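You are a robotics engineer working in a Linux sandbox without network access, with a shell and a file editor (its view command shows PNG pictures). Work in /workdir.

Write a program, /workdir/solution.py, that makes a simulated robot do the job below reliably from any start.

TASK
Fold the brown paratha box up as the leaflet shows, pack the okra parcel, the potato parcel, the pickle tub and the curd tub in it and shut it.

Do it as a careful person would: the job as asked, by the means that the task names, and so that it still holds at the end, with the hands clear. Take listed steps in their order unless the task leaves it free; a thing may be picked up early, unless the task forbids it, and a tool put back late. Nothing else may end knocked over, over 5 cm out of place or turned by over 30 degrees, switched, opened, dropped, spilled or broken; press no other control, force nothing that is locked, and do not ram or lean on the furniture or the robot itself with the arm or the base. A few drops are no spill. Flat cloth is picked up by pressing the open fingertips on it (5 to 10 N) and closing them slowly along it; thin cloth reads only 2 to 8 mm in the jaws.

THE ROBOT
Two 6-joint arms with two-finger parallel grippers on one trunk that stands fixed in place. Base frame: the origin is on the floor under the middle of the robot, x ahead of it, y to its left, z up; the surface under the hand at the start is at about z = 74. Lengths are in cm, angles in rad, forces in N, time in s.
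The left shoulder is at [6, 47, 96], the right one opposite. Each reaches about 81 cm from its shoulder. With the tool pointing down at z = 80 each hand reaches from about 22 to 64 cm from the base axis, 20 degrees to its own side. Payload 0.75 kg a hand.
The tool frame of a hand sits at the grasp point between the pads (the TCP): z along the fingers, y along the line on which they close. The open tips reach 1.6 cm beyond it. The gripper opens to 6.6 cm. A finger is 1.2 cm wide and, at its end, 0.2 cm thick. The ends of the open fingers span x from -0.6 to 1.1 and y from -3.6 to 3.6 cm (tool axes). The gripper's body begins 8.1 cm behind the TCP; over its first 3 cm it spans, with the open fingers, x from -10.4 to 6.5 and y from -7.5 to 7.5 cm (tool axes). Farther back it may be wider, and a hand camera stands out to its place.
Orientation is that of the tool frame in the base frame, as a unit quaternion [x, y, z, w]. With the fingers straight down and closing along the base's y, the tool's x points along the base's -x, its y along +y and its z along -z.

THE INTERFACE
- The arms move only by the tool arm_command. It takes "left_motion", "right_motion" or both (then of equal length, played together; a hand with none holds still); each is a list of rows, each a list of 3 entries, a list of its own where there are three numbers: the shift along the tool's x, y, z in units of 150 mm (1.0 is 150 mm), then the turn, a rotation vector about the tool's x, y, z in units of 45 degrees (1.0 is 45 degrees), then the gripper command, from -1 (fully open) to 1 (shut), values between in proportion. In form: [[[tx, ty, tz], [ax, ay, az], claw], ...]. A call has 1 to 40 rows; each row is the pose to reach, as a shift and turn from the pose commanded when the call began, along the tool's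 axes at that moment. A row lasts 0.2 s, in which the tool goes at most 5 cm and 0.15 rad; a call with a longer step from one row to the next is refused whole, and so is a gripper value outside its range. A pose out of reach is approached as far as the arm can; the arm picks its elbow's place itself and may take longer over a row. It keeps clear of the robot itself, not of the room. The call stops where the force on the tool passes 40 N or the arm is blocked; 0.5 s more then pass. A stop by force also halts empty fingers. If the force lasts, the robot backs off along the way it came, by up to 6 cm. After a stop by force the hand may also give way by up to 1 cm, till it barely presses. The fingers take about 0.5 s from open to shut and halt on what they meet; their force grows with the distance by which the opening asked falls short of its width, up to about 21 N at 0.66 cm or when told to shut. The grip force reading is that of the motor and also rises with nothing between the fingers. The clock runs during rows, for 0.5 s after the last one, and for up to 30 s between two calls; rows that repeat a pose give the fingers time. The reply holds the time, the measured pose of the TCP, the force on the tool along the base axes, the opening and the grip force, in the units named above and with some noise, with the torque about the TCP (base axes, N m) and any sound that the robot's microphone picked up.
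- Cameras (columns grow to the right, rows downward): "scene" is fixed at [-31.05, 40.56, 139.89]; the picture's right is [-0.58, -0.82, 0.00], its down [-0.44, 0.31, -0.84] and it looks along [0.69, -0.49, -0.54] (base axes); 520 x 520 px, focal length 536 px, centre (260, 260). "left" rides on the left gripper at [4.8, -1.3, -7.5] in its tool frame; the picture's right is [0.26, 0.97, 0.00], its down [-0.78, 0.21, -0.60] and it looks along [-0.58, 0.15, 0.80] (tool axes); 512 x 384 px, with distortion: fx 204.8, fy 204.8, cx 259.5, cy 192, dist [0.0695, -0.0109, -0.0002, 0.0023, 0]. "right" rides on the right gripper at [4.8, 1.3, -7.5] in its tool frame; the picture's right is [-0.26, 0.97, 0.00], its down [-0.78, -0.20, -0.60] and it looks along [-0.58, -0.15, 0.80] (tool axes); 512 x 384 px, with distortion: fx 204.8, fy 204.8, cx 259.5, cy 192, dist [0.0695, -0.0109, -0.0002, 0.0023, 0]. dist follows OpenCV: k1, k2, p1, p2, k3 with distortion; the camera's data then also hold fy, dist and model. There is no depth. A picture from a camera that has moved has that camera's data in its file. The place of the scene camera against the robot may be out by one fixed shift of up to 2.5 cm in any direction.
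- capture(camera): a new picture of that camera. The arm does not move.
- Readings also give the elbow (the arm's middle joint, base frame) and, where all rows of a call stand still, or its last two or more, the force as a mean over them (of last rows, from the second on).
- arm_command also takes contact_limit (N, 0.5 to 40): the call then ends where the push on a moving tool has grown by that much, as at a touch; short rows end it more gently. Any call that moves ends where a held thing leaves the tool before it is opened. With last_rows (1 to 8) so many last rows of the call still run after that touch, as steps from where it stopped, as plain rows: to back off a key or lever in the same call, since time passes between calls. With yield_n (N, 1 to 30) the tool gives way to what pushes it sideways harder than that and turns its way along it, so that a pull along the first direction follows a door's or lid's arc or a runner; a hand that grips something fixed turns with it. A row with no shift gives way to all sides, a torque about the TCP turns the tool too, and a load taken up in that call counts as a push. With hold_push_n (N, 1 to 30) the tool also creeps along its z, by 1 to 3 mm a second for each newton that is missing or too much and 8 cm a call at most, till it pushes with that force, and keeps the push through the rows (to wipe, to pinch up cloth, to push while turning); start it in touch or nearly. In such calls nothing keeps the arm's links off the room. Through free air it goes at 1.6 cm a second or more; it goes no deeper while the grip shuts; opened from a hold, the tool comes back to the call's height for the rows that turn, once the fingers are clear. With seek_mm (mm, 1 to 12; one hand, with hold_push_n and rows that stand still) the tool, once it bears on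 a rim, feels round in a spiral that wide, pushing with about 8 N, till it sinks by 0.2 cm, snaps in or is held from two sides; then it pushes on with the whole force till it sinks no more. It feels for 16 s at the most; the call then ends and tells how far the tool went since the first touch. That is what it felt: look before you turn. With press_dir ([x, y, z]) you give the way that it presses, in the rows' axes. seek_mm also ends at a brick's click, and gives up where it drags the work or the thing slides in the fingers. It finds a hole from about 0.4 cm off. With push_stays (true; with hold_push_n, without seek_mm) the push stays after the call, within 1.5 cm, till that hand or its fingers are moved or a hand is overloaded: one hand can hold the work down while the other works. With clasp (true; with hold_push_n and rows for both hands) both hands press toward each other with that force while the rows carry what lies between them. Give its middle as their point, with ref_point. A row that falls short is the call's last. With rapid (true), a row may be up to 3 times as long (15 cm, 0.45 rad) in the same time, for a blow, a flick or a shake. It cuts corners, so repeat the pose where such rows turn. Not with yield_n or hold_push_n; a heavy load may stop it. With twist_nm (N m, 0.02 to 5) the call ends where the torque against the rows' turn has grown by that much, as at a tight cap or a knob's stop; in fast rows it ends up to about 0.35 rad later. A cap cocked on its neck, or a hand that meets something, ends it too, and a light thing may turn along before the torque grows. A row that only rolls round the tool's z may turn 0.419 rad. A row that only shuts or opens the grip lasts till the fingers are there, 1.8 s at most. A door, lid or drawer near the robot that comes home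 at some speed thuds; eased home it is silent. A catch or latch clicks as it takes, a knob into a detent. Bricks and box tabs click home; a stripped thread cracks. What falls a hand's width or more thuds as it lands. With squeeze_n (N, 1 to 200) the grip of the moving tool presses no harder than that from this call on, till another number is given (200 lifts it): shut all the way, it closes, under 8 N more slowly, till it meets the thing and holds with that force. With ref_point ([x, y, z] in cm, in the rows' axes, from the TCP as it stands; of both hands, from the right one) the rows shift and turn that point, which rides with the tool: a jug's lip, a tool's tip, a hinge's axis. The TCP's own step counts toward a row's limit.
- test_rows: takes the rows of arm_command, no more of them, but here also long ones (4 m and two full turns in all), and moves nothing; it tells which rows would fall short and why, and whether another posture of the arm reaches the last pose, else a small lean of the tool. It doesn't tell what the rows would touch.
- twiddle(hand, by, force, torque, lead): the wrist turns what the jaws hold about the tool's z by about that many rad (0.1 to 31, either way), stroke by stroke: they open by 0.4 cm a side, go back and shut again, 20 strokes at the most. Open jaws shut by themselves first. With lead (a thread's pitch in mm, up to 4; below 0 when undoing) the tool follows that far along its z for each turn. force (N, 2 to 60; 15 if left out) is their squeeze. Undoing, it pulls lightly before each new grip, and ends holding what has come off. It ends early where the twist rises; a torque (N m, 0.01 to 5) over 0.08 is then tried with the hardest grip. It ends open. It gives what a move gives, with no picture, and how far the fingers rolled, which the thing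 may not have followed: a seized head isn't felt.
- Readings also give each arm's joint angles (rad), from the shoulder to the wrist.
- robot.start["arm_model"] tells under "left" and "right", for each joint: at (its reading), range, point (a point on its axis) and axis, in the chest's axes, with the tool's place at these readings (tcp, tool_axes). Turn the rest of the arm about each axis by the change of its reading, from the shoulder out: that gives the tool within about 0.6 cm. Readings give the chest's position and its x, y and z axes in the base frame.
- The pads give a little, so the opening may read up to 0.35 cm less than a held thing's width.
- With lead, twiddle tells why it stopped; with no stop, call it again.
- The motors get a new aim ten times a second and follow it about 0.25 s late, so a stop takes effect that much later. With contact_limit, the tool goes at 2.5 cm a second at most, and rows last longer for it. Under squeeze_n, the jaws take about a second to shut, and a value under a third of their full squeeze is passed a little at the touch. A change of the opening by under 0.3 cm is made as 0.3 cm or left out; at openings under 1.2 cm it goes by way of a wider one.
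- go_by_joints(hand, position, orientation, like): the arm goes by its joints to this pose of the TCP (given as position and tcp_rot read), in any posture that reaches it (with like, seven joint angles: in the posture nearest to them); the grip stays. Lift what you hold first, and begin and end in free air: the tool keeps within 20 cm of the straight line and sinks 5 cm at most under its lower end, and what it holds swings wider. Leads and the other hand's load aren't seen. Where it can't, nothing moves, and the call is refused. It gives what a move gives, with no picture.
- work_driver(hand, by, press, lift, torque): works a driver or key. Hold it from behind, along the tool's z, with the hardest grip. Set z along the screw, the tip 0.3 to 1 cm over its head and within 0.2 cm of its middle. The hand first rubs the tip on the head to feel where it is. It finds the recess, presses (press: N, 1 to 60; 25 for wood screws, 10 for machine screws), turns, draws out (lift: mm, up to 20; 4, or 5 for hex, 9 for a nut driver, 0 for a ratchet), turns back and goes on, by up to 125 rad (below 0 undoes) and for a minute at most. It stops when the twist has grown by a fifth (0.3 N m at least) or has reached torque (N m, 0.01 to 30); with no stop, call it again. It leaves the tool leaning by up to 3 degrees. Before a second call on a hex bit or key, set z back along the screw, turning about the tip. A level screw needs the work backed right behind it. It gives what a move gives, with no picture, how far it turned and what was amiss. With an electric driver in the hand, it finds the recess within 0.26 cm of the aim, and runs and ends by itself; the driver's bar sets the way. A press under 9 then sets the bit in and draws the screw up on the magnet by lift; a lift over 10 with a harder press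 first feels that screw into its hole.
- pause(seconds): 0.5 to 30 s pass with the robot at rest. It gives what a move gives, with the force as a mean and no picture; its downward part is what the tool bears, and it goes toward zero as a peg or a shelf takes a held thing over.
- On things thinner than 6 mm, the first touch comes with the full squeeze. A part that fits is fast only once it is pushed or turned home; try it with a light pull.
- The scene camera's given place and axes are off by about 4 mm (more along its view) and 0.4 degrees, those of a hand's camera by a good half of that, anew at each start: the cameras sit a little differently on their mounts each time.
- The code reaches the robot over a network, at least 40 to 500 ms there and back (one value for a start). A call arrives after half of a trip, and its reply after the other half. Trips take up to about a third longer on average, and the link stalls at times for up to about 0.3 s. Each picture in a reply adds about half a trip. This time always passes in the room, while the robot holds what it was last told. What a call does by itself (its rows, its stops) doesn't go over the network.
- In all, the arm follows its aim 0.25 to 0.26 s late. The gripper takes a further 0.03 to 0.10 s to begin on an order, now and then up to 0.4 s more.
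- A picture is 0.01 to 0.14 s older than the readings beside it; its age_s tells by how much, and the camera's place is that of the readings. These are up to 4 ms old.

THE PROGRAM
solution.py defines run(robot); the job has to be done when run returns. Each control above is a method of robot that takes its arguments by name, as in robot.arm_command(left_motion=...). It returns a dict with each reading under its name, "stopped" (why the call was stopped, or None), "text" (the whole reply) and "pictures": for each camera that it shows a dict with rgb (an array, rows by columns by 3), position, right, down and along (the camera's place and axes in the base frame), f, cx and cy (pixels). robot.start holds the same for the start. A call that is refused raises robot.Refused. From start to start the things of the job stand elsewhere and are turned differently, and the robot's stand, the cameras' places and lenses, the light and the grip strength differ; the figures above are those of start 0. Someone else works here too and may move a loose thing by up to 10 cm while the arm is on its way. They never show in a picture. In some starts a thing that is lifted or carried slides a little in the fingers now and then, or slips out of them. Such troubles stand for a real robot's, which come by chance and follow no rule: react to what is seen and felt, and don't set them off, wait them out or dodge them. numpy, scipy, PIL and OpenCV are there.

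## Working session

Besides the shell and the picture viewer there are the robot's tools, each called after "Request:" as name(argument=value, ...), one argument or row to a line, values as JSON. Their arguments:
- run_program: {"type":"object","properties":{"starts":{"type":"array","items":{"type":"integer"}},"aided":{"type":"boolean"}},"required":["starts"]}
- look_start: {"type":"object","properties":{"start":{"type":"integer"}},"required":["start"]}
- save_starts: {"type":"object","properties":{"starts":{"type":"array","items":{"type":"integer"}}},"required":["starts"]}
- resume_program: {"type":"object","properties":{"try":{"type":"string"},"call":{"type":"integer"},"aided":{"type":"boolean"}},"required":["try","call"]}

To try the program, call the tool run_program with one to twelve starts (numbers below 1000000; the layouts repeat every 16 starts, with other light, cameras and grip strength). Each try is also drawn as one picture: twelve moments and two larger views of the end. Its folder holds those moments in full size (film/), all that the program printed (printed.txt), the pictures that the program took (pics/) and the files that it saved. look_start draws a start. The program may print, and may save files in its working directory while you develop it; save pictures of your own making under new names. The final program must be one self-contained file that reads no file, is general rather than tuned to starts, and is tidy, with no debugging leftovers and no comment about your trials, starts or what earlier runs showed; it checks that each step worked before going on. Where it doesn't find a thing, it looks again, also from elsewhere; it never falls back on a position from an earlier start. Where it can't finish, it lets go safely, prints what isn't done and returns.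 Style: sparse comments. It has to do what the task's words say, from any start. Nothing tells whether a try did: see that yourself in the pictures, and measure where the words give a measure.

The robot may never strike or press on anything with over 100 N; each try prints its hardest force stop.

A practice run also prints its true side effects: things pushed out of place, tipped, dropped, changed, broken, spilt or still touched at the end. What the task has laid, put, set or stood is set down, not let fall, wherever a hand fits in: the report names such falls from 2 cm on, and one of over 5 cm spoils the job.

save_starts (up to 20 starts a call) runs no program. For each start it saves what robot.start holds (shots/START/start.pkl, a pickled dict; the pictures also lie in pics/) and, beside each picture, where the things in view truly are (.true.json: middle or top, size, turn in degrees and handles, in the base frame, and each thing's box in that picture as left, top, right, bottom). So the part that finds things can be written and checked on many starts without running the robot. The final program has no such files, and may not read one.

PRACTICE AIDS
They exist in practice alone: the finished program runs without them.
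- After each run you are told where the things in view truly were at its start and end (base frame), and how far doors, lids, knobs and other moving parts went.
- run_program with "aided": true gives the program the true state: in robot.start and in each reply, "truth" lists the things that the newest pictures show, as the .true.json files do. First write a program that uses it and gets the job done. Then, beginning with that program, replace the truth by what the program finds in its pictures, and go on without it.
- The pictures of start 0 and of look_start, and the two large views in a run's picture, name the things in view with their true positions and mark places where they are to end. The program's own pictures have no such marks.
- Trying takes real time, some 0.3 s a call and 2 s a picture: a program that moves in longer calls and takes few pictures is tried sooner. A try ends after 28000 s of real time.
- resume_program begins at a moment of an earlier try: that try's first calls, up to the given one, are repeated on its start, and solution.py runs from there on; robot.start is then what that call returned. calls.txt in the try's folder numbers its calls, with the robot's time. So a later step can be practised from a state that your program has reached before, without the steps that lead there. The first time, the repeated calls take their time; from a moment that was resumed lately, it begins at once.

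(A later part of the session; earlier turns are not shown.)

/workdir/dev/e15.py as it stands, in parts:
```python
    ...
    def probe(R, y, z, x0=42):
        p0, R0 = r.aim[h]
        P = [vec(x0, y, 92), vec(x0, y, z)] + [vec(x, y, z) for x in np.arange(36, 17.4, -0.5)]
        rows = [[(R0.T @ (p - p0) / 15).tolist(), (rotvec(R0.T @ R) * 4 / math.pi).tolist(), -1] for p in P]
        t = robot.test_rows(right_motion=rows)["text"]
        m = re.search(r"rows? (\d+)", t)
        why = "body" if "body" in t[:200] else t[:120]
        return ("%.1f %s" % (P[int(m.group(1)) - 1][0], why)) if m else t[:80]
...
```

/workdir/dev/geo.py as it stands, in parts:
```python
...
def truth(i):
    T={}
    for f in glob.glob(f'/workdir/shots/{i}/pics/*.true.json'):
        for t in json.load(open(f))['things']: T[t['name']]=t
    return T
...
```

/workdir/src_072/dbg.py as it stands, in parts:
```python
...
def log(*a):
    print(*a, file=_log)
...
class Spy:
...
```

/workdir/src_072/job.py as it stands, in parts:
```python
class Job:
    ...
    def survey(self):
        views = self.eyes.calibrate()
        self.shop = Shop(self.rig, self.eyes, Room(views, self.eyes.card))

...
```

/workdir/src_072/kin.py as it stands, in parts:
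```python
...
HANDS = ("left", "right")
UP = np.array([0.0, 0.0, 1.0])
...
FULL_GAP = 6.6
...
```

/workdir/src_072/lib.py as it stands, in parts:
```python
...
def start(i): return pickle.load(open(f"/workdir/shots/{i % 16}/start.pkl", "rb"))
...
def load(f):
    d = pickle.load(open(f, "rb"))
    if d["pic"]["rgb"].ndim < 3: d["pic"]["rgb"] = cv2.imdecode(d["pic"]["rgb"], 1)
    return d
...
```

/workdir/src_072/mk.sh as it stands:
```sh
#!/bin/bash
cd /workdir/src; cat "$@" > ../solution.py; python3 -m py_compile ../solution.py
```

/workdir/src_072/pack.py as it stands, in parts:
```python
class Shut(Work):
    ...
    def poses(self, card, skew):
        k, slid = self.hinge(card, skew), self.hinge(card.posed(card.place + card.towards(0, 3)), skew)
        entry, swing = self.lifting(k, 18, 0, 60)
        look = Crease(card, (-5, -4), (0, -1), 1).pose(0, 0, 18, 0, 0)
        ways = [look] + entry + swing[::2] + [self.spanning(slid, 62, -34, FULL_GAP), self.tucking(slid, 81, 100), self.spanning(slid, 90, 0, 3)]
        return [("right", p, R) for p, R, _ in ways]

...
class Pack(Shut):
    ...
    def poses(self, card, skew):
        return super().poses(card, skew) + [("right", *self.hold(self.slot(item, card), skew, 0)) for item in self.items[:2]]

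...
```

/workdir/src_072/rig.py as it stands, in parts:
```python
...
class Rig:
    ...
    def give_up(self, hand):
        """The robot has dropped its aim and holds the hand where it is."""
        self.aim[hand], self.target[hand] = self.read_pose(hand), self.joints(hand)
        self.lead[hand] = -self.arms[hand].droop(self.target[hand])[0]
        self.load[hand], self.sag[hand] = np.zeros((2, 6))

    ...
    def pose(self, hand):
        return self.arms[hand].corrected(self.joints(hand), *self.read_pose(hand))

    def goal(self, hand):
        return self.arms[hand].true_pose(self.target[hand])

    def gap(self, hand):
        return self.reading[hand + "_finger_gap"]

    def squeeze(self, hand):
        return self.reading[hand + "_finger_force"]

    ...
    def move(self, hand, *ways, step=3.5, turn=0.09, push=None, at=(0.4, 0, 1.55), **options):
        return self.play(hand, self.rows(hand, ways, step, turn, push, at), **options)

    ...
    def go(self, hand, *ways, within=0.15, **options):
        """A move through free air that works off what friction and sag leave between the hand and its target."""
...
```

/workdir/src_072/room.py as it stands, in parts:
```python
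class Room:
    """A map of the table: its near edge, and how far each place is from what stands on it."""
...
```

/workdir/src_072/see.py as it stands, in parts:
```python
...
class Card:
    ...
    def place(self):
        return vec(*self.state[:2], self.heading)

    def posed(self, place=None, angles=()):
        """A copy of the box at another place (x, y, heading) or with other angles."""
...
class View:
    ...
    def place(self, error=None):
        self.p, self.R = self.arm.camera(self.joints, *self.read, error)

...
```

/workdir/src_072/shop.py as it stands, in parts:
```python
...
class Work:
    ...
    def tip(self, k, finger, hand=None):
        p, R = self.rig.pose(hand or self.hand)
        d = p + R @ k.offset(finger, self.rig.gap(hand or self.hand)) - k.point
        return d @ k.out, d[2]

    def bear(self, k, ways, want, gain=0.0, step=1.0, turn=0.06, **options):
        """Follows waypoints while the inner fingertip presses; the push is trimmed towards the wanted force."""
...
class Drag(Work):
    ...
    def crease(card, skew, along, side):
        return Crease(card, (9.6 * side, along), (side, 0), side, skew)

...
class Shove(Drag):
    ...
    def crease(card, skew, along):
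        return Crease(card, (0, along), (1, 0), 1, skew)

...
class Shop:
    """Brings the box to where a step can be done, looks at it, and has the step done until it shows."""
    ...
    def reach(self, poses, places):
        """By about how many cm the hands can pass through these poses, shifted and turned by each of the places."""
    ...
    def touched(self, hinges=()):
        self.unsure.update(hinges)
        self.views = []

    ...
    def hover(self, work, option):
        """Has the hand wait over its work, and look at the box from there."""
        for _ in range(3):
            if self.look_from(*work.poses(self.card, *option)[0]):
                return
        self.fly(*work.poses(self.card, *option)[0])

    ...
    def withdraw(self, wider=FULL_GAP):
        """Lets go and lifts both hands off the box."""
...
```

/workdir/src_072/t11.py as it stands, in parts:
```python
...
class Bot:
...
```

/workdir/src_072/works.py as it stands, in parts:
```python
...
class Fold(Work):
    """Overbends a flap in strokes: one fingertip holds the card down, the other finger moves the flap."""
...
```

```bash
cd /workdir/src; ./lg.py 68 20 105 240 rs | cut -c1-130
```

```text
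SEE 105 r1 share 1.00 [ 46.02 -27.57] -9 err [-0.68 -0.57] -0.6 ls=90/90 lbe=0/-24
106 r5 -12.3,2.0,2.2 e0.1,0.1,0.1 F1,0,1 g6.49/0  | 46.7,-27.0 -8 
107 r1 -12.4,2.0,2.1 e0.0,0.1,-0.0 F1,-0,1 g6.49/0  | 46.7,-27.0 -8 
108 r1 -12.5,1.8,2.1 e-0.1,-0.0,-0.1 F2,2,-2 g6.49/0  | 46.7,-27.0 -8 
109 r2 -12.5,1.7,1.5 e-0.2,-0.1,-0.1 F-2,-3,11 g6.51/0  | 46.7,-27.0 -8 
110 r2 -12.5,1.7,1.4 e-0.2,-0.1,-0.1 F-2,-2,17 g6.49/0  | 46.7,-27.0 -8 
111 r1 -12.5,1.7,1.4 e-0.2,-0.1,-0.2 F-0,-2,21 g6.46/0  | 46.7,-27.0 -8 
112 r1 -12.5,1.7,1.4 e-0.2,-0.1,-0.2 F-1,-1,18 g6.46/0  | 46.7,-27.0 -8 
113 r1 -12.5,1.7,1.4 e-0.2,-0.1,-0.2 F-2,-1,19 g6.46/0  | 46.7,-27.0 -8 
114 r1 -12.5,1.7,1.4 e-0.2,-0.1,-0.2 F-3,-1,19 g6.49/0  | 46.7,-27.0 -8 
115 r3 -12.3,1.7,1.4 e-0.1,-0.2,-0.2 F-2,-1,20 g6.03/4  | 46.7,-27.0 -8 
116 r2 -12.6,1.7,1.4 e-0.3,-0.2,-0.2 F4,4,15 g5.59/0  | 46.7,-27.0 -8 
TAKE 116 right side rest 0 inside 0.4 depth 0.19 skew 0 first 0.14 6 0.8
117 r14 0.2,1.6,15.5 e0.0,-0.2,-0.0 F-6,-4,-0 g6.51/0  | 46.7,-27.0 -8 
SEE 118 r1 share 1.00 [ 46.08 -27.62] -8 err [-0.62 -0.62] -0.3 ls=90/90 lbe=0/-24 rs=0/0
119 r6 -11.1,1.8,15.5 e0.0,0.1,-0.1 F4,4,-2 g6.51/0  | 46.7,-27.0 -8 
SEE 120 r2 share 1.00 [ 46.02 -27.57] -9 err [-0.68 -0.57] -0.5 ls=90/90 lbe=0/-24 rs=-1/0
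PLAN 120 fold the right side here (0, 2) slack 2.0 room 6.1
121 r5 -12.4,1.9,2.1 e0.1,0.1,-0.0 F1,1,2 g6.51/0  | 46.7,-27.0 -8 
122 r2 -12.4,1.9,1.5 e-0.0,-0.0,-0.1 F-1,-1,12 g6.51/1  | 46.7,-27.0 -8 
123 r2 -12.4,1.8,1.5 e-0.0,0.0,-0.1 F-1,-1,19 g6.49/0  | 46.7,-27.0 -8 
124 r1 -12.4,1.8,1.4 e-0.1,-0.0,-0.2 F-0,-1,20 g6.46/0  | 46.7,-27.0 -8 
125 r1 -12.4,1.8,1.4 e-0.1,-0.0,-0.2 F-1,0,19 g6.46/0  | 46.7,-27.0 -8 
126 r1 -12.4,1.9,1.4 e-0.1,-0.0,-0.2 F-4,-1,18 g6.49/0  | 46.7,-27.0 -8 
127 r1 -12.4,1.9,1.4 e-0.1,0.0,-0.2 F-3,-2,19 g6.49/0  | 46.7,-27.0 -8 
128 r1 -12.4,1.8,1.4 e-0.1,-0.0,-0.2 F-2,-0,19 g6.51/1  | 46.7,-27.0 -8 
129 r3 -12.2,2.1,1.4 e-0.0,-0.0,-0.2 F-1,0,19 g6.14/12  | 46.6,-27.0 -7 
TAKE 129 right side rest 0 inside 1.0 depth 0.16 skew 0 first 0.14 13 0
130 r7 -10.0,1.9,2.8 e0.3,-0.1,-0.4 F-1,2,22 g5.13/0  | 46.6,-27.0 -7 
BEND 130 to 20
131 r22 0.1,1.6,15.4 e0.0,-0.1,-0.1 F-7,-4,1 g6.51/0  | 46.8,-27.0 -8 
SEE 132 r1 share 1.00 [ 46.15 -27.61] -8 err [-0.65 -0.61] -0.4 lbe=0/-24 rs=1/1
133 r6 -11.1,1.9,15.5 e0.0,0.1,-0.1 F4,4,-1 g6.51/0  | 46.8,-27.0 -8 
SEE 134 r2 share 1.00 [ 46.08 -27.57] -9 err [-0.72 -0.57] -0.6 lbe=0/-24 rs=-0/1
PLAN 134 fold the right side here (0, -2) slack 1.7 room 6.1
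135 r5 -12.5,-2.1,2.1 e0.0,0.1,0.0 F0,1,2 g6.51/0  | 46.8,-27.0 -8 
136 r2 -12.5,-2.2,1.5 e-0.1,-0.0,-0.1 F-4,-2,10 g6.55/1  | 46.8,-27.0 -8 
137 r2 -12.5,-2.2,1.5 e-0.0,-0.0,-0.1 F-0,-0,22 g6.53/0  | 46.8,-27.0 -8 
138 r1 -12.5,-2.2,1.5 e-0.1,-0.0,-0.1 F-1,0,20 g6.49/0  | 46.8,-27.0 -8 
139 r1 -12.5,-2.2,1.5 e-0.1,-0.0,-0.2 F0,-1,20 g6.49/0  | 46.8,-27.0 -8 
140 r1 -12.6,-2.2,1.4 e-0.1,-0.0,-0.2 F-2,-2,20 g6.51/0  | 46.8,-27.0 -8 
141 r1 -12.6,-2.2,1.4 e-0.1,-0.0,-0.2 F-3,-0,17 g6.53/0  | 46.8,-27.0 -8 
142 r3 -12.3,-2.0,1.4 e-0.1,-0.0,-0.2 F-3,-2,23 g6.05/13  | 46.7,-26.9 -7 
143 r2 -12.5,-2.2,1.4 e-0.3,-0.0,-0.2 F3,3,19 g5.63/0  | 46.7,-27.0 -8 
TAKE 143 right side rest 0 inside 0.5 depth 0.20 skew 0 first 0.14 13 0.8
144 r14 0.2,-2.3,15.4 e0.0,-0.1,-0.2 F-7,-2,1 g6.55/0  | 46.7,-27.0 -8 
SEE 145 r1 share 1.00 [ 46.11 -27.62] -8 err [-0.59 -0.62] -0.3 lbe=0/-24 rs=0/0
146 r6 -11.1,-2.1,15.5 e0.0,0.1,-0.1 F4,2,-1 g6.55/0  | 46.7,-27.0 -8 
SEE 147 r2 share 1.00 [ 46.08 -27.58] -8 err [-0.62 -0.58] -0.5 lbe=0/-24 rs=-0/0
PLAN 147 fold the right side here (-10, 2) slack 1.7 room 6.1
148 r2 -11.1,2.0,15.7 e-0.0,-0.1,0.0 F-3,-3,0 g6.55/0  | 46.7,-27.0 -8 
SEE 149 r3 share 1.00 [ 46.03 -27.54] -8 err [-0.67 -0.54] -0.5 lbe=0/-24
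150 r5 -12.3,2.2,2.4 e0.1,0.1,0.1 F1,1,2 g6.55/0  | 46.7,-27.0 -8 
151 r1 -12.4,2.2,2.2 e0.0,0.1,-0.1 F-0,2,3 g6.55/0  | 46.7,-27.0 -8 
152 r2 -12.5,2.1,1.6 e-0.1,-0.0,-0.1 F-2,-3,12 g6.55/1  | 46.7,-27.0 -8 
153 r2 -12.5,2.0,1.6 e-0.1,-0.1,-0.1 F0,-2,26 g6.58/0  | 46.7,-27.0 -8 
154 r1 -12.5,2.0,1.6 e-0.1,-0.1,-0.2 F-0,-1,22 g6.51/0  | 46.7,-27.0 -8 
155 r1 -12.5,2.0,1.5 e-0.1,-0.1,-0.2 F-0,-1,22 g6.51/0  | 46.7,-27.0 -8 
156 r1 -12.4,2.0,1.5 e-0.1,-0.1,-0.2 F-2,-2,21 g6.53/0  | 46.7,-27.0 -8 
157 r1 -12.5,2.0,1.5 e-0.1,-0.1,-0.3 F-4,-2,21 g6.53/0  | 46.7,-27.0 -8 
158 r1 -12.4,2.0,1.5 e-0.1,-0.1,-0.3 F-4,-4,22 g6.53/0  | 46.7,-27.0 -8 
159 r3 -12.3,2.0,1.5 e-0.1,-0.1,-0.3 F-2,-2,23 g6.12/12  | 46.7,-27.0 -8 
160 r2 -12.5,2.0,1.5 e-0.2,-0.1,-0.2 F2,0,20 g5.66/1  | 46.7,-27.0 -8 
TAKE 160 right side rest 0 inside 0.5 depth 0.21 skew -10 first 0.14 13 0.8
161 r14 0.0,2.6,15.3 e0.0,-0.1,-0.4 F-6,-4,-0 g6.55/0  | 46.7,-27.0 -8 
SEE 162 r1 share 1.00 [ 46.08 -27.63] -9 err [-0.62 -0.63] -0.6 lbe=0/-24 rs=-0/0
163 r6 -11.1,2.1,15.5 e0.0,0.1,-0.2 F4,3,-2 g6.55/0  | 46.7,-27.0 -8 
SEE 164 r2 share 1.00 [ 46.03 -27.55] -9 err [-0.67 -0.55] -0.7 lbe=0/-24 rs=-1/0
PLAN 164 fold the right side here (0, 2) slack 2.0 room 6.1
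165 r5 -12.4,2.0,2.1 e-0.0,0.1,0.0 F0,-0,2 g6.55/0  | 46.7,-27.0 -8 
166 r1 -12.4,1.9,2.0 e-0.0,-0.0,-0.2 F-0,-0,2 g6.55/0  | 46.7,-27.0 -8 
167 r1 -12.4,1.7,2.0 e-0.0,-0.2,-0.1 F-2,-1,-2 g6.55/0  | 46.7,-27.0 -8 
168 r1 -12.4,1.7,2.0 e-0.0,-0.2,-0.1 F0,0,-2 g6.55/0  | 46.7,-27.0 -8 
169 r1 -12.4,2.0,2.0 e0.0,0.1,-0.1 F2,3,-2 g6.55/0  | 46.7,-27.0 -8 
170 r2 -12.4,1.9,1.5 e0.0,0.0,-0.1 F-1,-1,4 g6.55/0  | 46.7,-27.0 -8 
171 r2 -12.4,1.9,1.5 e0.0,0.0,-0.1 F3,1,14 g6.53/0  | 46.7,-27.0 -8 
172 r1 -12.3,1.9,1.5 e0.0,-0.0,-0.1 F1,1,15 g6.51/0  | 46.7,-27.0 -8 
173 r3 -12.5,2.0,1.4 e-0.4,-0.0,-0.2 F-4,-2,28 g5.96/7  | 46.6,-26.9 -7 
174 r2 -12.5,2.0,1.5 e-0.3,-0.0,-0.1 F3,3,16 g5.63/0  | 46.5,-26.9 -7 
TAKE 174 right side rest 0 inside 0.5 depth 0.22 skew 0 first 0.07 9 0.8
175 r14 0.4,1.6,15.6 e0.1,-0.0,0.0 F-6,-3,-0 g6.55/0  | 46.5,-26.9 -7 
SEE 176 r1 share 1.00 [ 45.9 -27.53] -8 err [-0.6 -0.63] -1.2 lbe=0/-24 rs=-0/0
177 r6 -11.0,2.0,15.5 e0.1,0.0,-0.0 F4,3,-0 g6.55/0  | 46.5,-26.9 -7 
SEE 178 r2 share 1.00 [ 45.83 -27.49] -8 err [-0.67 -0.59] -1.3 lbe=0/-24 rs=-1/0
PLAN 178 fold the right side here (10, 2) slack 1.4 room 6.0
179 r5 -12.3,2.1,2.3 e0.1,0.3,0.1 F1,2,2 g6.55/0  | 46.5,-26.9 -7 
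180 r1 -12.5,1.8,1.9 e-0.1,0.1,-0.2 F-1,-1,1 g6.55/0  | 46.5,-26.9 -7 
181 r1 -12.4,1.7,1.9 e-0.1,-0.0,-0.2 F0,0,-3 g6.55/0  | 46.5,-26.9 -7 
182 r1 -12.5,1.8,1.9 e-0.1,-0.0,-0.2 F1,-0,-2 g6.55/0  | 46.5,-26.9 -7 
183 r1 -12.5,1.7,2.1 e-0.1,-0.1,-0.0 F0,0,-4 g6.55/0  | 46.5,-26.9 -7 
184 r2 -12.3,1.8,1.7 e0.1,0.0,0.1 F-3,-2,2 g6.55/0  | 46.5,-26.9 -7 
185 r2 -12.3,1.8,1.5 e0.1,-0.0,-0.1 F-0,-0,9 g6.53/0  | 46.5,-26.9 -7 
186 r1 -12.3,1.8,1.5 e0.0,-0.0,-0.1 F2,1,12 g6.51/0  | 46.5,-26.9 -7 
187 r1 -12.3,1.8,1.4 e0.0,-0.0,-0.2 F2,1,11 g6.49/0  | 46.5,-26.9 -7 
188 r1 -12.3,1.8,1.4 e-0.0,-0.0,-0.2 F2,2,12 g6.49/0  | 46.5,-26.9 -7 
189 r1 -12.4,1.7,1.4 e-0.1,-0.0,-0.2 F-0,1,9 g6.6/2  | 46.5,-26.9 -7 
190 r3 -12.2,1.7,1.5 e-0.1,-0.1,-0.2 F1,2,15 g6.1/11  | 46.4,-26.9 -7 
TAKE 190 right side rest 0 inside 1.0 depth 0.13 skew 10 first 0.14 13 0
191 r7 -10.0,1.5,2.8 e0.2,-0.2,-0.5 F-1,1,17 g4.88/0  | 46.3,-26.9 -7 rs=5
BEND 191 to 20
192 r23 -0.1,0.7,16.0 e0.0,-0.2,0.4 F-7,-5,-0 g6.51/0  | 46.5,-26.9 -7 rs=5
SEE 193 r1 share 1.00 [ 45.86 -27.52] -8 err [-0.64 -0.62] -1.1 lbe=0/-24 rs=5/5
194 r6 -11.2,1.9,15.6 e-0.1,0.2,0.1 F3,4,-1 g6.51/0  | 46.5,-26.9 -7 rs=5
SEE 195 r2 share 1.00 [ 45.81 -27.45] -8 err [-0.69 -0.55] -1.2 lbe=0/-24 rs=5/5
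PLAN 195 fold the right side here (0, -2) slack 1.4 room 6.0
196 r5 -12.3,-1.8,2.3 e0.2,0.1,0.2 F1,1,1 g6.51/0  | 46.5,-26.9 -7 rs=5
197 r1 -12.4,-2.0,2.0 e0.1,-0.0,-0.1 F1,1,2 g6.51/0  | 46.5,-26.9 -7 rs=5
198 r2 -12.6,-2.1,1.5 e-0.1,-0.1,-0.1 F-3,-3,9 g6.51/0  | 46.5,-26.9 -7 rs=5
199 r2 -12.5,-2.1,1.5 e-0.1,-0.1,-0.1 F-2,-0,19 g6.51/0  | 46.5,-26.9 -7 rs=5
200 r1 -12.6,-2.1,1.4 e-0.1,-0.1,-0.2 F-0,-1,19 g6.46/0  | 46.5,-26.9 -7 rs=5
201 r1 -12.6,-2.1,1.4 e-0.2,-0.1,-0.2 F-1,-1,20 g6.46/0  | 46.5,-26.9 -7 rs=5
202 r1 -12.6,-2.1,1.4 e-0.2,-0.1,-0.2 F-1,-1,20 g6.46/0  | 46.5,-26.9 -7 rs=5
203 r1 -12.6,-2.1,1.4 e-0.2,-0.1,-0.2 F-3,-4,20 g6.49/0  | 46.5,-26.9 -7 rs=5
204 r3 -12.3,-2.1,1.4 e-0.1,-0.2,-0.2 F-1,-1,20 g6.05/4  | 46.4,-26.9 -7 rs=5
205 r2 -12.5,-2.1,1.4 e-0.3,-0.2,-0.2 F2,1,18 g5.54/0  | 46.4,-26.9 -7 rs=5
TAKE 205 right side rest 0 inside 0.4 depth 0.20 skew 0 first 0.07 6 0.8
206 r14 0.0,-2.3,15.5 e-0.1,-0.1,-0.1 F-6,-3,-1 g6.51/0  | 46.4,-26.9 -7 rs=5
SEE 207 r1 share 1.00 [ 45.88 -27.61] -8 err [-0.52 -0.71] -1.2 lbe=0/-24 rs=5/5
208 r6 -11.1,-1.9,15.4 e-0.1,0.2,-0.1 F3,2,-1 g6.51/0  | 46.4,-26.9 -7 rs=5
SEE 209 r2 share 1.00 [ 45.81 -27.53] -8 err [-0.59 -0.63] -1.3 lbe=0/-24 rs=5/5
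PLAN 209 fold the right side here (0, 5) slack 1.4 room 6.1
210 r2 -11.3,5.0,15.5 e-0.3,0.1,-0.0 F-4,-4,0 g6.51/0  | 46.4,-26.9 -7 rs=5
SEE 211 r3 share 1.00 [ 45.76 -27.47] -8 err [-0.64 -0.57] -1.3 lbe=0/-24
212 r5 -12.3,5.2,2.1 e0.0,0.2,-0.0 F1,1,2 g6.51/0  | 46.4,-26.9 -7 rs=5
213 r1 -12.3,5.0,2.0 e-0.0,0.0,-0.1 F2,3,-0 g6.51/0  | 46.4,-26.9 -7 rs=5
214 r1 -12.3,5.0,2.0 e-0.0,-0.0,-0.1 F2,3,-2 g6.51/0  | 46.4,-26.9 -7 rs=5
215 r1 -12.3,4.8,2.0 e-0.1,-0.2,-0.1 F-1,-2,-1 g6.51/0  | 46.4,-26.9 -7 rs=5
216 r1 -12.2,4.9,2.0 e0.1,-0.1,-0.1 F1,2,-3 g6.51/0  | 46.4,-26.9 -7 rs=5
217 r2 -12.3,4.8,1.4 e-0.0,-0.2,-0.2 F-2,-2,4 g6.53/0  | 46.4,-26.9 -7 rs=5
218 r2 -12.3,4.8,1.4 e-0.0,-0.2,-0.2 F-1,-2,15 g6.51/0  | 46.4,-26.9 -7 rs=5
219 r1 -12.3,4.8,1.4 e-0.0,-0.2,-0.2 F-2,-1,17 g6.49/0  | 46.4,-26.9 -7 rs=5
220 r1 -12.3,4.8,1.4 e-0.0,-0.2,-0.2 F-1,-1,18 g6.49/0  | 46.4,-26.9 -7 rs=5
221 r1 -12.3,4.8,1.4 e-0.1,-0.2,-0.2 F-3,-2,17 g6.51/0  | 46.4,-26.9 -7 rs=5
222 r1 -12.3,4.8,1.4 e-0.1,-0.2,-0.2 F-1,-1,16 g6.53/0  | 46.4,-26.9 -7 rs=5
223 r3 -12.1,4.8,1.4 e-0.0,-0.2,-0.2 F0,1,18 g6.16/6  | 46.4,-26.9 -7 rs=5
TAKE 223 right side rest 0 inside 1.0 depth 0.14 skew 0 first 0.07 9 0
224 r13 -10.3,4.7,3.0 e-0.0,-0.3,-0.3 F-7,-1,24 g5.41/7  | 46.4,-26.9 -7 rs=54
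BEND 224 to 51
225 r22 -0.2,4.5,15.7 e0.0,-0.3,0.1 F-8,-5,1 g6.53/0  | 46.8,-27.0 -8 rs=24
SEE 226 r1 share 1.00 [ 46.2 -27.7] -9 err [-0.6 -0.7] -1.2 lbe=0/-24 rs=22/24
227 r6 -11.1,4.9,15.5 e-0.1,0.1,-0.0 F4,5,-1 g6.53/0  | 46.8,-27.0 -8 rs=24
SEE 228 r2 share 0.99 [ 46.19 -27.64] -9 err [-0.61 -0.64] -1.0 lbe=0/-24 rs=24/24
PLAN 228 fold the right side here (0, -5) slack 1.7 room 6.2
229 r3 -11.1,-5.0,15.5 e0.1,0.1,-0.0 F4,3,-1 g6.53/0  | 46.8,-27.0 -8 rs=24
SEE 230 r3 share 0.98 [ 46.27 -27.65] -9 err [-0.53 -0.65] -0.7 lbe=0/-24
231 r5 -12.4,-4.9,2.5 e0.0,0.3,0.1 F0,1,2 g6.53/0  | 46.8,-27.0 -8 rs=24
232 r1 -12.6,-5.1,2.3 e-0.1,0.0,-0.1 F-1,-1,1 g6.53/0  | 46.8,-27.0 -8 rs=24
233 r3 -11.6,-5.1,2.1 e0.0,0.0,-0.0 F-4,-2,2 g6.53/0  | 47.0,-27.1 -8 rs=23
234 r2 -11.6,-5.1,1.6 e0.0,0.1,-0.2 F-2,-0,4 g6.51/0  | 47.1,-27.1 -8 rs=23
235 r2 -11.6,-5.1,1.5 e0.0,0.1,-0.2 F-0,-0,12 g6.53/0  | 47.1,-27.1 -8 rs=23
TAKE 235 right side rest 24 inside 1.8 depth 2.14 skew 0
236 r5 -11.1,-5.1,2.0 e0.0,0.0,-0.2 F-2,-0,25 g6.28/9  | 47.0,-27.1 -8 rs=37
237 r5 -10.5,-5.1,2.5 e0.1,-0.0,-0.2 F-3,-0,25 g5.91/9  | 47.0,-27.1 -8 rs=53
238 r5 -9.5,-5.2,2.6 e0.4,-0.0,-0.4 F-2,1,24 g4.83/0  | 47.0,-27.1 -8 rs=78
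239 r4 -8.9,-5.2,2.6 e0.4,-0.1,-0.5 F-1,1,22 g4.3/0  | 47.0,-27.1 -8 rs=92
BEND 239 to 81
240 r23 -1.5,-5.3,15.4 e-0.1,-0.1,-0.1 F-7,-2,0 g6.49/0  | 48.5,-27.3 -9 rs=46
```

```bash
mkdir -p /workdir/src/probes; cd /workdir/src; cat > probes/pick1.py <<'EOF'

import json
def angle_of(w): return SPY.truth.get(w.name, {}).get("now", np.nan)
def trial(w, option, rnd, out_file):
    rig, hand = w.rig, w.hand
    k = w.crease(w.card, *option); out = w.width; gap = FULL_GAP; lean = -2.5; w.trim = np.zeros(3)
    clear = 0.5
    w.go(k.pose(1, out + clear, 2.5, lean, gap), k.pose(1, out + clear, 0.45, lean, gap), within=0.1, squeeze_n=200)
    inside = rig.gap(hand) - out - clear
    for force in (5, 12):
        w.bear(k, [k.pose(-1, -inside, 0.17, lean, rig.gap(hand), gap)] * 2, -force * UP)
    lowest = w.tip(k, 1)[1]; trace = [(w.tip(k, 1)[1], w.tip(k, -1)[1])]
    while lean < 1.5 and w.tip(k, 1)[1] < lowest + 0.006:
        lowest, lean = min(lowest, w.tip(k, 1)[1]), lean + 0.25
        w.bear(k, [k.pose(-1, -inside, 0.17, lean, rig.gap(hand), gap)], -13 * UP)
        trace.append((w.tip(k, 1)[1], w.tip(k, -1)[1]))
    g0 = rig.gap(hand)
    w.bear(k, [k.pose(-1, -inside, 0.17, lean - 0.1, inside + out, inside + out - 0.8)] * 4, -13 * UP, squeeze_n=6.5)
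    rec = dict(kind="down", call=SPY.calls, flap=w.name, skew=option[0], L0=lean, g0=g0, g=rig.gap(hand), sq=rig.squeeze(hand), trace=np.round(trace, 3).tolist(),
               tips=[w.tip(k, 1), w.tip(k, -1)], angle=angle_of(w), F=(float(rig.force(hand) @ k.out), rig.force(hand)[2]), out=out)
    print(json.dumps(rec), file=out_file)
    if rig.squeeze(hand) > 2.5 and rig.gap(hand) > out + 0.15:
        gc = rig.gap(hand) + 0.05
        inside = -w.tip(k, -1)[0]
        at = lambda l, g, ask=None: k.pose(-1, -inside, 0.17, l, g, ask)
        for cycle in range(7):
            N, P, S1, S2 = rnd.choice((7, 13, 20)), rnd.choice((0, 4, 8)), rnd.choice((6, 10, 16)), rnd.choice((4.5, 7, 10))
            d, slow = rnd.choice((-0.7, -0.4, -0.1)), rnd.choice((0, 1))
            wide = min(FULL_GAP, gc + 0.45)
            w.bear(k, [at(lean + 2, wide, FULL_GAP if wide > 6.4 else wide)] * 2 + [at(lean - 0.9, wide, FULL_GAP if wide > 6.4 else wide)] * 2, -N * UP, squeeze_n=200)
            r0, go_, h0 = angle_of(w), rig.gap(hand), w.tip(k, 1)[1] - lowest
            want = -N * UP - P * k.out
            w.bear(k, [at(lean + d, wide)] + [at(lean + d, gc, gc - 0.8)] * 3, want, squeeze_n=S1)
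            rec = dict(kind="pick", call=SPY.calls, flap=w.name, skew=option[0], cycle=cycle, N=N, P=P, S1=S1, S2=S2, d=d, slow=slow, r0=r0, r1=angle_of(w), gc=gc, go=go_, h0=h0,
                       g1=rig.gap(hand), sq1=rig.squeeze(hand), h1=w.tip(k, 1)[1] - lowest, x1=w.tip(k, 1)[0] - out, F1=(float(rig.force(hand) @ k.out), rig.force(hand)[2]))
            ups = (0.3, 0.6, 1, 1.5, 2.2, 3, 5, 7.5) if slow else (2.5, 7.5)
            w.bear(k, [at(lean + u, gc, gc - 0.8) for u in ups], want, turn=0.14, squeeze_n=S2)
            rec.update(r2=angle_of(w), g2=rig.gap(hand), sq2=rig.squeeze(hand), h2=w.tip(k, 1)[1] - lowest, F2=(float(rig.force(hand) @ k.out), rig.force(hand)[2]), hi=w.tip(k, -1)[1], xi=w.tip(k, -1)[0] + inside)
            print(json.dumps(rec), file=out_file)
            if rec["r2"] > 0.6:
                w.bear(k, [at(lean + 10, wide)] * 2 + [at(lean + 10, gc - 0.9)] * 2 + [at(0, gc - 0.9)] * 2 + [at(lean + 3, gc - 0.9)], -13 * UP, turn=0.14, squeeze_n=200)
    p, R = rig.goal(hand)
    w.move((p + 0.8 * UP, R), (p + 0.8 * UP, R, FULL_GAP), (p + 8 * UP, R))

def run(robot):
    global SPY
    SPY = Spy(robot); job = SPY.job = Job(SPY)
    job.survey(); shop, rig = job.shop, job.rig
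    rnd = random.Random(int(1000 * robot.start["right_position"][0]))
    works = [Fold(shop, "right side", (-9.6, 0), (-1, 0), -1, 5.19, 171, 87, (2, -2, -5, 5)), Fold(shop, "right lid wing", (-9.24, -26.5), (-1, 0), -1, 4.52, 174, 88, (0, 2, -2)),
             Fold(shop, "left side", (9.6, 0), (1, 0), 1, 5.19, 171, 87, (2, -2, -5, 5)), Fold(shop, "lid flap", (0, -34.45), (0, -1), 1, 4.49, 120, 55, (0, 2, -2)),
             Fold(shop, "left lid wing", (9.24, -26.5), (1, 0), 1, 4.52, 174, 88, (0, 2, -2)), Fold(shop, "inner wall", (0, 15.375), (0, 1), -1, 5.315, 152, 65, (-2, 0, 2))]
    out_file = open("picks.txt", "w", buffering=1)
    end = rig.reading["time"] + 520
    def feasible(w):
        k0 = lambda o: w.poses(shop.card.posed(np.zeros(3)), *o)[:3]
        return [o for o in w.options if shop.reach(k0(o), shop.card.place[None])[0] > 0.2 and (abs(o[0]) < 15 or rnd.random() < 0.4)]
    for n in itertools.cycle((0, 1, 2, 0, 3, 1, 4, 0, 5, 1)):
        if rig.reading["time"] > end: break
        w = works[n]; options = feasible(w)
        if not options: end -= 1; continue
        option = rnd.choice(options)
        try:
            shop.touched(); shop.hover(w, option)
            trial(w, option, rnd, out_file)
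        except Balked:
            shop.withdraw()
        except Trouble as e:
            log("FAIL", e); break
    log("END")
EOF
./mk.sh kin.py rig.py see.py eyes.py room.py shop.py works.py items.py pack.py job.py dbg.py probes/pick1.py; sed -n 1,81p t11.py | head -50; python3 p2.py 2>/dev/null | head -20
```

```text
"""smoke test with a robot that follows its commands"""
from lib import *
import traceback
class Refused(Exception): pass
class Bot:
    Refused=Refused
    def __init__(s,i):
        s.start=start(i); s.r={k:v for k,v in s.start.items() if k not in("pictures","arm_model")}
        s.arms={h:Arm(h,s.start) for h in HANDS}
        s.q={h:np.array(s.r[h+"_joint angles"])[Arm.USED] for h in HANDS}
        s.calls=s.rows=s.pics=0; s.width={h:0 for h in HANDS}; s.click=0; s.worst=9; s.where=""
    def arm_command(s,left_motion=None,right_motion=None,**kw):
        h="left" if left_motion else "right"; m=left_motion or right_motion
        assert 1<=len(m)<=40
        a=s.arms[h]; p0,R0=a.forward(s.q[h]); p,R=p0,R0
        for t,w,c in m:
            p1,R1=p0+R0@np.array(t)*15,R0@rot(np.array(w)*math.pi/4)
            assert np.linalg.norm(p1-p)<=5 and np.linalg.norm(rotvec(R.T@R1))<=0.15 and -1<=c<=1 and np.isfinite(t+w).all()
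            p,R=p1,R1; s.q[h],spare=a.inverse(p,R,s.q[h])
            lim=min(14*np.minimum(s.q[h]-a.range[:,0],a.range[:,1]-s.q[h]).min(),spare,a.off_trunk(p,R)+0.8)
            if lim<0: print("      LIMIT",s.calls,h,p,"%.1f"%lim,s.q[h],[f.name for f in traceback.extract_stack()[-7:-2]]) if s.where!=s.calls else 0; s.where=s.calls
        q=np.zeros(7); q[Arm.USED]=s.q[h]; s.calls+=1; s.rows+=len(m)
        s.r=dict(s.r,stopped=None,text="heard: click, click" if s.click else ""); s.r[h+"_joint angles"]=list(q); s.r[h+"_position"]=list(p)
        s.r[h+"_finger_gap"]=max(min(3.3-3.39*c,6.6),s.width[h]); s.r[h+"_finger_force"]=9; s.r[h+"_ft_force"]=[0,0,20]
        return s.r
    def go_by_joints(s,hand,position,orientation,like):
        s.q[hand]=np.array(like)[Arm.USED]; s.calls+=1
        s.r=dict(s.r,stopped=None,text=""); s.r[hand+"_joint angles"]=list(like); s.r[hand+"_position"]=list(position); return s.r
class V:
    def __init__(s): s.clear=s.bare=np.ones((9,9))
    def project(s,p): return p[...,:2]*0+4
    sample=staticmethod(View.sample)
def view(self,hand): B.pics+=1; return V()
Eyes.view=view
Arm.give=lambda *a:np.zeros(6)
Arm.droop=lambda *a:(np.zeros(6),np.zeros(6))
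Card.track=lambda self,view,unsure:0.9
def spot(self,view,near,reach):
    t=TRUE[self.name]
    if np.linalg.norm(t[:2]-near[:2])>reach+1: return 0,vec(*near[:3],0)
    return 0.9,vec(*t[:2],near[2],t[3])
Item.spot=spot
Pack.recheck=lambda *a:None
_b=Pack.bring
def bring(self,hand,item,p,R):
    B.width[hand]=B.r[hand+"_finger_gap"]=item.WIDTH; ok=_b(self,hand,item,p,R); B.width[hand]=0
    return ok
Pack.bring=bring
_rc=Pack.recheck
def recheck(self,view): TRUE[self.last[0].name]=self.last[4].copy()
[('okra parcel', [4.4, 12.5, 2.4]), ('potato parcel', [4.4, 12.5, 2.4]), ('pickle tub', [5.0, 5.0, 2.8]), ('curd tub', [5.0, 5.0, 2.8]), ('order tray', [15.0, 25.0, 1.3])]
0 0 okr [44 25] 0 y56 pot [40 20] 0 pic [54 19] 0 cur [50 13] 0 | box [30.2, -18.8] -37 | tray [[46.1, 19.8]]
0 16 okr [44 25] 0 y56 pot [40 20] 0 pic [54 19] 0 cur [50 13] 0 | box [30.2, -18.8] -37 | tray [[46.1, 19.8]]
1 1 okr [46 9] 0 y133 pot [41 14] 0 pic [37 0] 0 cur [32 6] 0 | box [32.5, -30.1] 6 | tray [[40.3, 8.3]]
1 17 okr [46 9] 0 y133 pot [41 14] 0 pic [37 0] 0 cur [32 6] 0 | box [32.5, -30.1] 6 | tray [[40.3, 8.3]]
2 2 okr [44 1] 0 y99 pot [43 8] 0 pic [32 -1] 0 cur [31 6] 0 | box [34.7, -37.1] 3 | tray [[38.9, 3.9]]
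2 18 okr [44 1] 0 y99 pot [43 8] 0 pic [32 -1] 0 cur [31 6] 0 | box [34.7, -37.1] 3 | tray [[38.9, 3.9]]
3 3 okr [37 2] 0 y24 pot [43 4] 0 pic [32 13] 0 cur [38 16] 0 | box [36.4, -29.6] 14 | tray [[38.1, 7.3]]
3 19 okr [37 2] 0 y24 pot [43 4] 0 pic [32 13] 0 cur [38 16] 0 | box [36.3, -29.7] 14 | tray [[38.1, 7.3]]
4 4 okr [64 14] 18 y148 pot [58 18] 0 pic [58 4] 0 cur [51 8] 0 | box [43.6, -25.6] -5 | tray [[58.4, 12.2]]
4 20 okr [64 14] 18 y148 pot [58 18] 0 pic [58 4] 0 cur [51 8] 0 | box [43.6, -25.6] -5 | tray [[58.4, 12.2]]
4 36 okr [64 14] 18 y148 pot [58 18] 0 pic [58 4] 0 cur [51 8] 0 | box [43.6, -25.6] -5 | tray []
4 52 okr [64 14] 18 y148 pot [58 18] 0 pic [58 4] 0 cur [51 8] 0 | box [43.6, -25.6] -5 | tray [[58.4, 12.2]]
5 5 okr [58 10] 11 y136 pot [53 14] 0 pic [50 1] 0 cur [44 6] 0 | box [49.7, -27.2] 9 | tray [[52.2, 8.6]]
5 21 okr [58 10] 11 y136 pot [53 14] 0 pic [50 1] 0 cur [44 6] 0 | box [49.7, -27.2] 9 | tray [[52.2, 8.6]]
5 37 okr [58 10] 11 y136 pot [53 14] 0 pic [50 1] 0 cur [44 6] 0 | box [49.7, -27.2] 9 | tray [[52.2, 8.6]]
5 53 okr [58 10] 11 y136 pot [53 14] 0 pic [50 1] 0 cur [44 6] 0 | box [49.7, -27.2] 9 | tray []
6 6 okr [45 31] 0 y42 pot [40 26] 0 pic [53 22] 0 cur [48 17] 0 | box [38.6, -13.0] -7 | tray [[45.5, 25.0]]
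6 22 okr [45 31] 0 y42 pot [40 26] 0 pic [53 22] 0 cur [48 17] 0 | box [38.6, -13.0] -7 | tray [[45.5, 25.0]]
7 7 okr [49 15] 0 y179 pot [42 15] 0 pic [49 3] 0 cur [42 3] 0 | box [33.8, -26.0] -25 | tray [[45.2, 10.5]]
```

```bash
cd /workdir/src; sed -n 50,81p t11.py; cat lib.py | head -40
```

```text
def recheck(self,view): TRUE[self.last[0].name]=self.last[4].copy()
Pack.recheck=recheck
_r=Pack.route
def route(self,item):
    t=time.time(); w=self.last=_r(self,item); print("      route",w[0].name,w[1],w[2],w[3]*(1,1,1,57.3),w[4]*(1,1,1,57.3),"%.1fs"%(time.time()-t)); return w
Pack.route=route
_l=Roll.latch
def latch(self,*a):
    B.click=1; r=_l(self,*a); B.click=0; return r
Roll.latch=latch
_h=Held.do
def hdo(self,*o): _h(self,*o)
Held.do=hdo
_p=Shop.plan
def plan(self,work):
    t=time.time(); pl=_p(self,work); b,s,m=self.rate(work,self.card.place[None]); room=self.room_for(work.shapes,self.card.place[None])[0]
    if pl or s[0]<0.3 or room<0: print("   ",work.title[-22:],work.options[b[0]],"slack %.1f room %.1f"%(s[0],room),*(("->",np.round(pl[1]*(1,1,57.3)),pl[2]) if pl else ()),"%.1fs"%(time.time()-t))
    return pl
Shop.plan=plan
for i in map(int,sys.argv[1].split(',')):
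    B=Bot(i); J=Job(B); room=Room.__new__(Room); room.edge,room.distance,J.eyes.card.state,err=pickle.load(open(f'/tmp/room{i}.pkl','rb'))
    T=load(sorted(glob.glob(f"/workdir/runs/063_start{i}/p*.pkl"))[19])["truth"]
    TRUE={n:vec(*T[n]["centre"][:2],74,math.radians(T[n].get("yaw",0))) for n in [o.name for o in order()]}
    for h in HANDS: J.rig.arms[h].error=err[h]; J.rig.give_up(h)
    J.shop=Shop(J.rig,J.eyes,room); print(i,J.eyes.card.place*(1,1,57.3))
    out=[]
    for s in J.steps[1:]:
        c=B.calls,B.rows,B.pics
        try: s()
        except Exception: traceback.print_exc(limit=-3); break
        out.append("%s %d/%d/%d"%(s.__name__,B.calls-c[0],B.rows-c[1],B.pics-c[2]))
    print("  ",*out)
"""Offline harness."""
import os, sys, pickle, glob, time, json
D = os.path.dirname(os.path.abspath(__file__))
for _f in os.environ.get("PARTS", "kin.py rig.py see.py eyes.py room.py shop.py works.py items.py pack.py job.py").split():
    if os.path.exists(f"{D}/{_f}"): exec(compile(open(f"{D}/{_f}").read(), _f, "exec"))
np.set_printoptions(precision=2, suppress=True, linewidth=200)
def start(i): return pickle.load(open(f"/workdir/shots/{i % 16}/start.pkl", "rb"))
class Fake:
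    def __init__(s, i): s.start = start(i)
def load(f):
    d = pickle.load(open(f, "rb"))
    if d["pic"]["rgb"].ndim < 3: d["pic"]["rgb"] = cv2.imdecode(d["pic"]["rgb"], 1)
    return d
def true_state(card, T):
    b = T["brown paratha box"]; s = np.zeros(len(card.state))
    s[:2] = b["centre"][:2]; s[5] = wrap(math.radians(b["yaw"] + 180))
    for n in card.NAMES[1:]:
        if n in T: s[card.index(n)] = math.radians(T[n].get("now", 0))
    return s
def replay(run, i, last=20):
    fs = sorted(glob.glob(f"/workdir/runs/{run:03d}_start{i}/p*.pkl"))[:last]
    ds = [load(f) for f in fs]
    rig = Rig(Fake(i)); E = Eyes(rig)
    for h in HANDS: rig.arms[h].error = ds[-1]["error"][h]
    E.card.state = ds[-1]["state"]
    V = [View(d["pic"], rig.arms[d["pic"]["camera"]], E.tints[d["pic"]["camera"]]) for d in ds if d["pic"]["camera"] in HANDS]
    return rig, E, V, ds[-1]["truth"]
def view_of(f, i):
    d = load(f); h = d["pic"]["camera"]; arm = Arm(h, start(i)); arm.error = d["error"][h]
    return View(d["pic"], arm, d["tints"].astype(float)), d
def draw(card, view, state=None, scale=1.5, extra=()):
    im = cv2.resize(view.rgb[:, :, ::-1] * (0.6 + 0.4 * view.clear[..., None]), None, fx=scale, fy=scale, interpolation=cv2.INTER_CUBIC).clip(0, 255).astype(np.uint8)
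    for s, col in [(card.state if state is None else state, (0, 255, 0))] + [(e, (0, 0, 255)) for e in extra]:
        for q in card.outline_in(view, s)[1]: cv2.circle(im, tuple(int(v) for v in np.round((q + .5) * scale - .5)), 1, col, -1)
    return im[::-1, ::-1].copy()
def sheet(ims, cols, out="/workdir/v/m.png"):
    ims = list(ims) + [ims[0] * 0] * (-len(ims) % cols)
    cv2.imwrite(out, np.vstack([np.hstack(ims[i:i + cols]) for i in range(0, len(ims), cols)]))
```

```bash
cd /workdir/src; cat > smoke_probe.py <<'EOF'
"""smoke_probe.py probe.py : runs a probe's run() on the command-following bot"""
import sys
src = open("t11.py").read().split("for i in map(int")[0]
exec(src)
import random, types
_ac = Bot.arm_command
def ac(s, **kw):
    t = s.r["time"]; r = _ac(s, **kw); r["time"] = t + 0.5 + 0.2 * len(kw.get("left_motion") or kw["right_motion"]); return r
Bot.arm_command = ac
i = 0; B = Bot(i)
def survey(J):
    room=Room.__new__(Room); room.edge,room.distance,J.eyes.card.state,err=pickle.load(open(f'/tmp/room{i}.pkl','rb'))
    for h in HANDS: J.rig.arms[h].error=err[h]; J.rig.give_up(h)
    J.shop=Shop(J.rig,J.eyes,room)
Job.survey = survey
B.truth = {}
Spy = lambda r: r
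log = print
os.chdir("/tmp")
exec(open("/workdir/src/" + sys.argv[1]).read())
run(B); print(B.calls, B.rows, B.pics)
EOF
python3 smoke_probe.py probes/pick1.py 2>&1 | tail; wc -l /tmp/picks.txt; head -c 900 /tmp/picks.txt
```

```text
    return _default_encoder.encode(obj)
           ~~~~~~~~~~~~~~~~~~~~~~~^^^^^
    chunks = self.iterencode(o, _one_shot=True)
    return _iterencode(o, 0)
    raise TypeError(f'Object of type {o.__class__.__name__} '
                    f'is not JSON serializable')
TypeError: Object of type int64 is not JSON serializable
0 /tmp/picks.txt
```

```bash
cd /workdir/src; sed -i 's/json.dumps(rec)/json.dumps(rec, default=float)/' probes/pick1.py; python3 smoke_probe.py probes/pick1.py 2>&1 | tail; wc -l /tmp/picks.txt; head -c 900 /tmp/picks.txt; ./mk.sh kin.py rig.py see.py eyes.py room.py shop.py works.py items.py pack.py job.py dbg.py probes/pick1.py
```

```text
END
318 1385 45
45 /tmp/picks.txt
{"kind": "down", "call": 9, "flap": "left side", "skew": -10, "L0": -2.25, "g0": 6.6, "g": 5.3, "sq": 9, "trace": [[-0.118, 0.17], [-0.089, 0.17]], "tips": [[4.785206260431562, -0.06372131084047794], [-0.510336402776744, 0.15359850450242618]], "angle": NaN, "F": [0.0, 20.0], "out": 5.19}
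{"kind": "down", "call": 16, "flap": "right side", "skew": 20, "L0": -2.25, "g0": 6.6, "g": 5.3, "sq": 9, "trace": [[-0.118, 0.17], [-0.089, 0.17]], "tips": [[4.785206260431556, -0.06372131084047794], [-0.5103364027767535, 0.15359850450242618]], "angle": NaN, "F": [0.0, 20.0], "out": 5.19}
{"kind": "down", "call": 23, "flap": "right side", "skew": 20, "L0": -2.25, "g0": 6.6, "g": 5.3, "sq": 9, "trace": [[-0.118, 0.17], [-0.089, 0.17]], "tips": [[4.785206260431562, -0.0637213108404211], [-0.5103364027767449, 0.15359850450248302]], "angle": NaN, "F": [0.0, 20.0], "out": 5.19}
{"kind": "down", "call": 30, "
```

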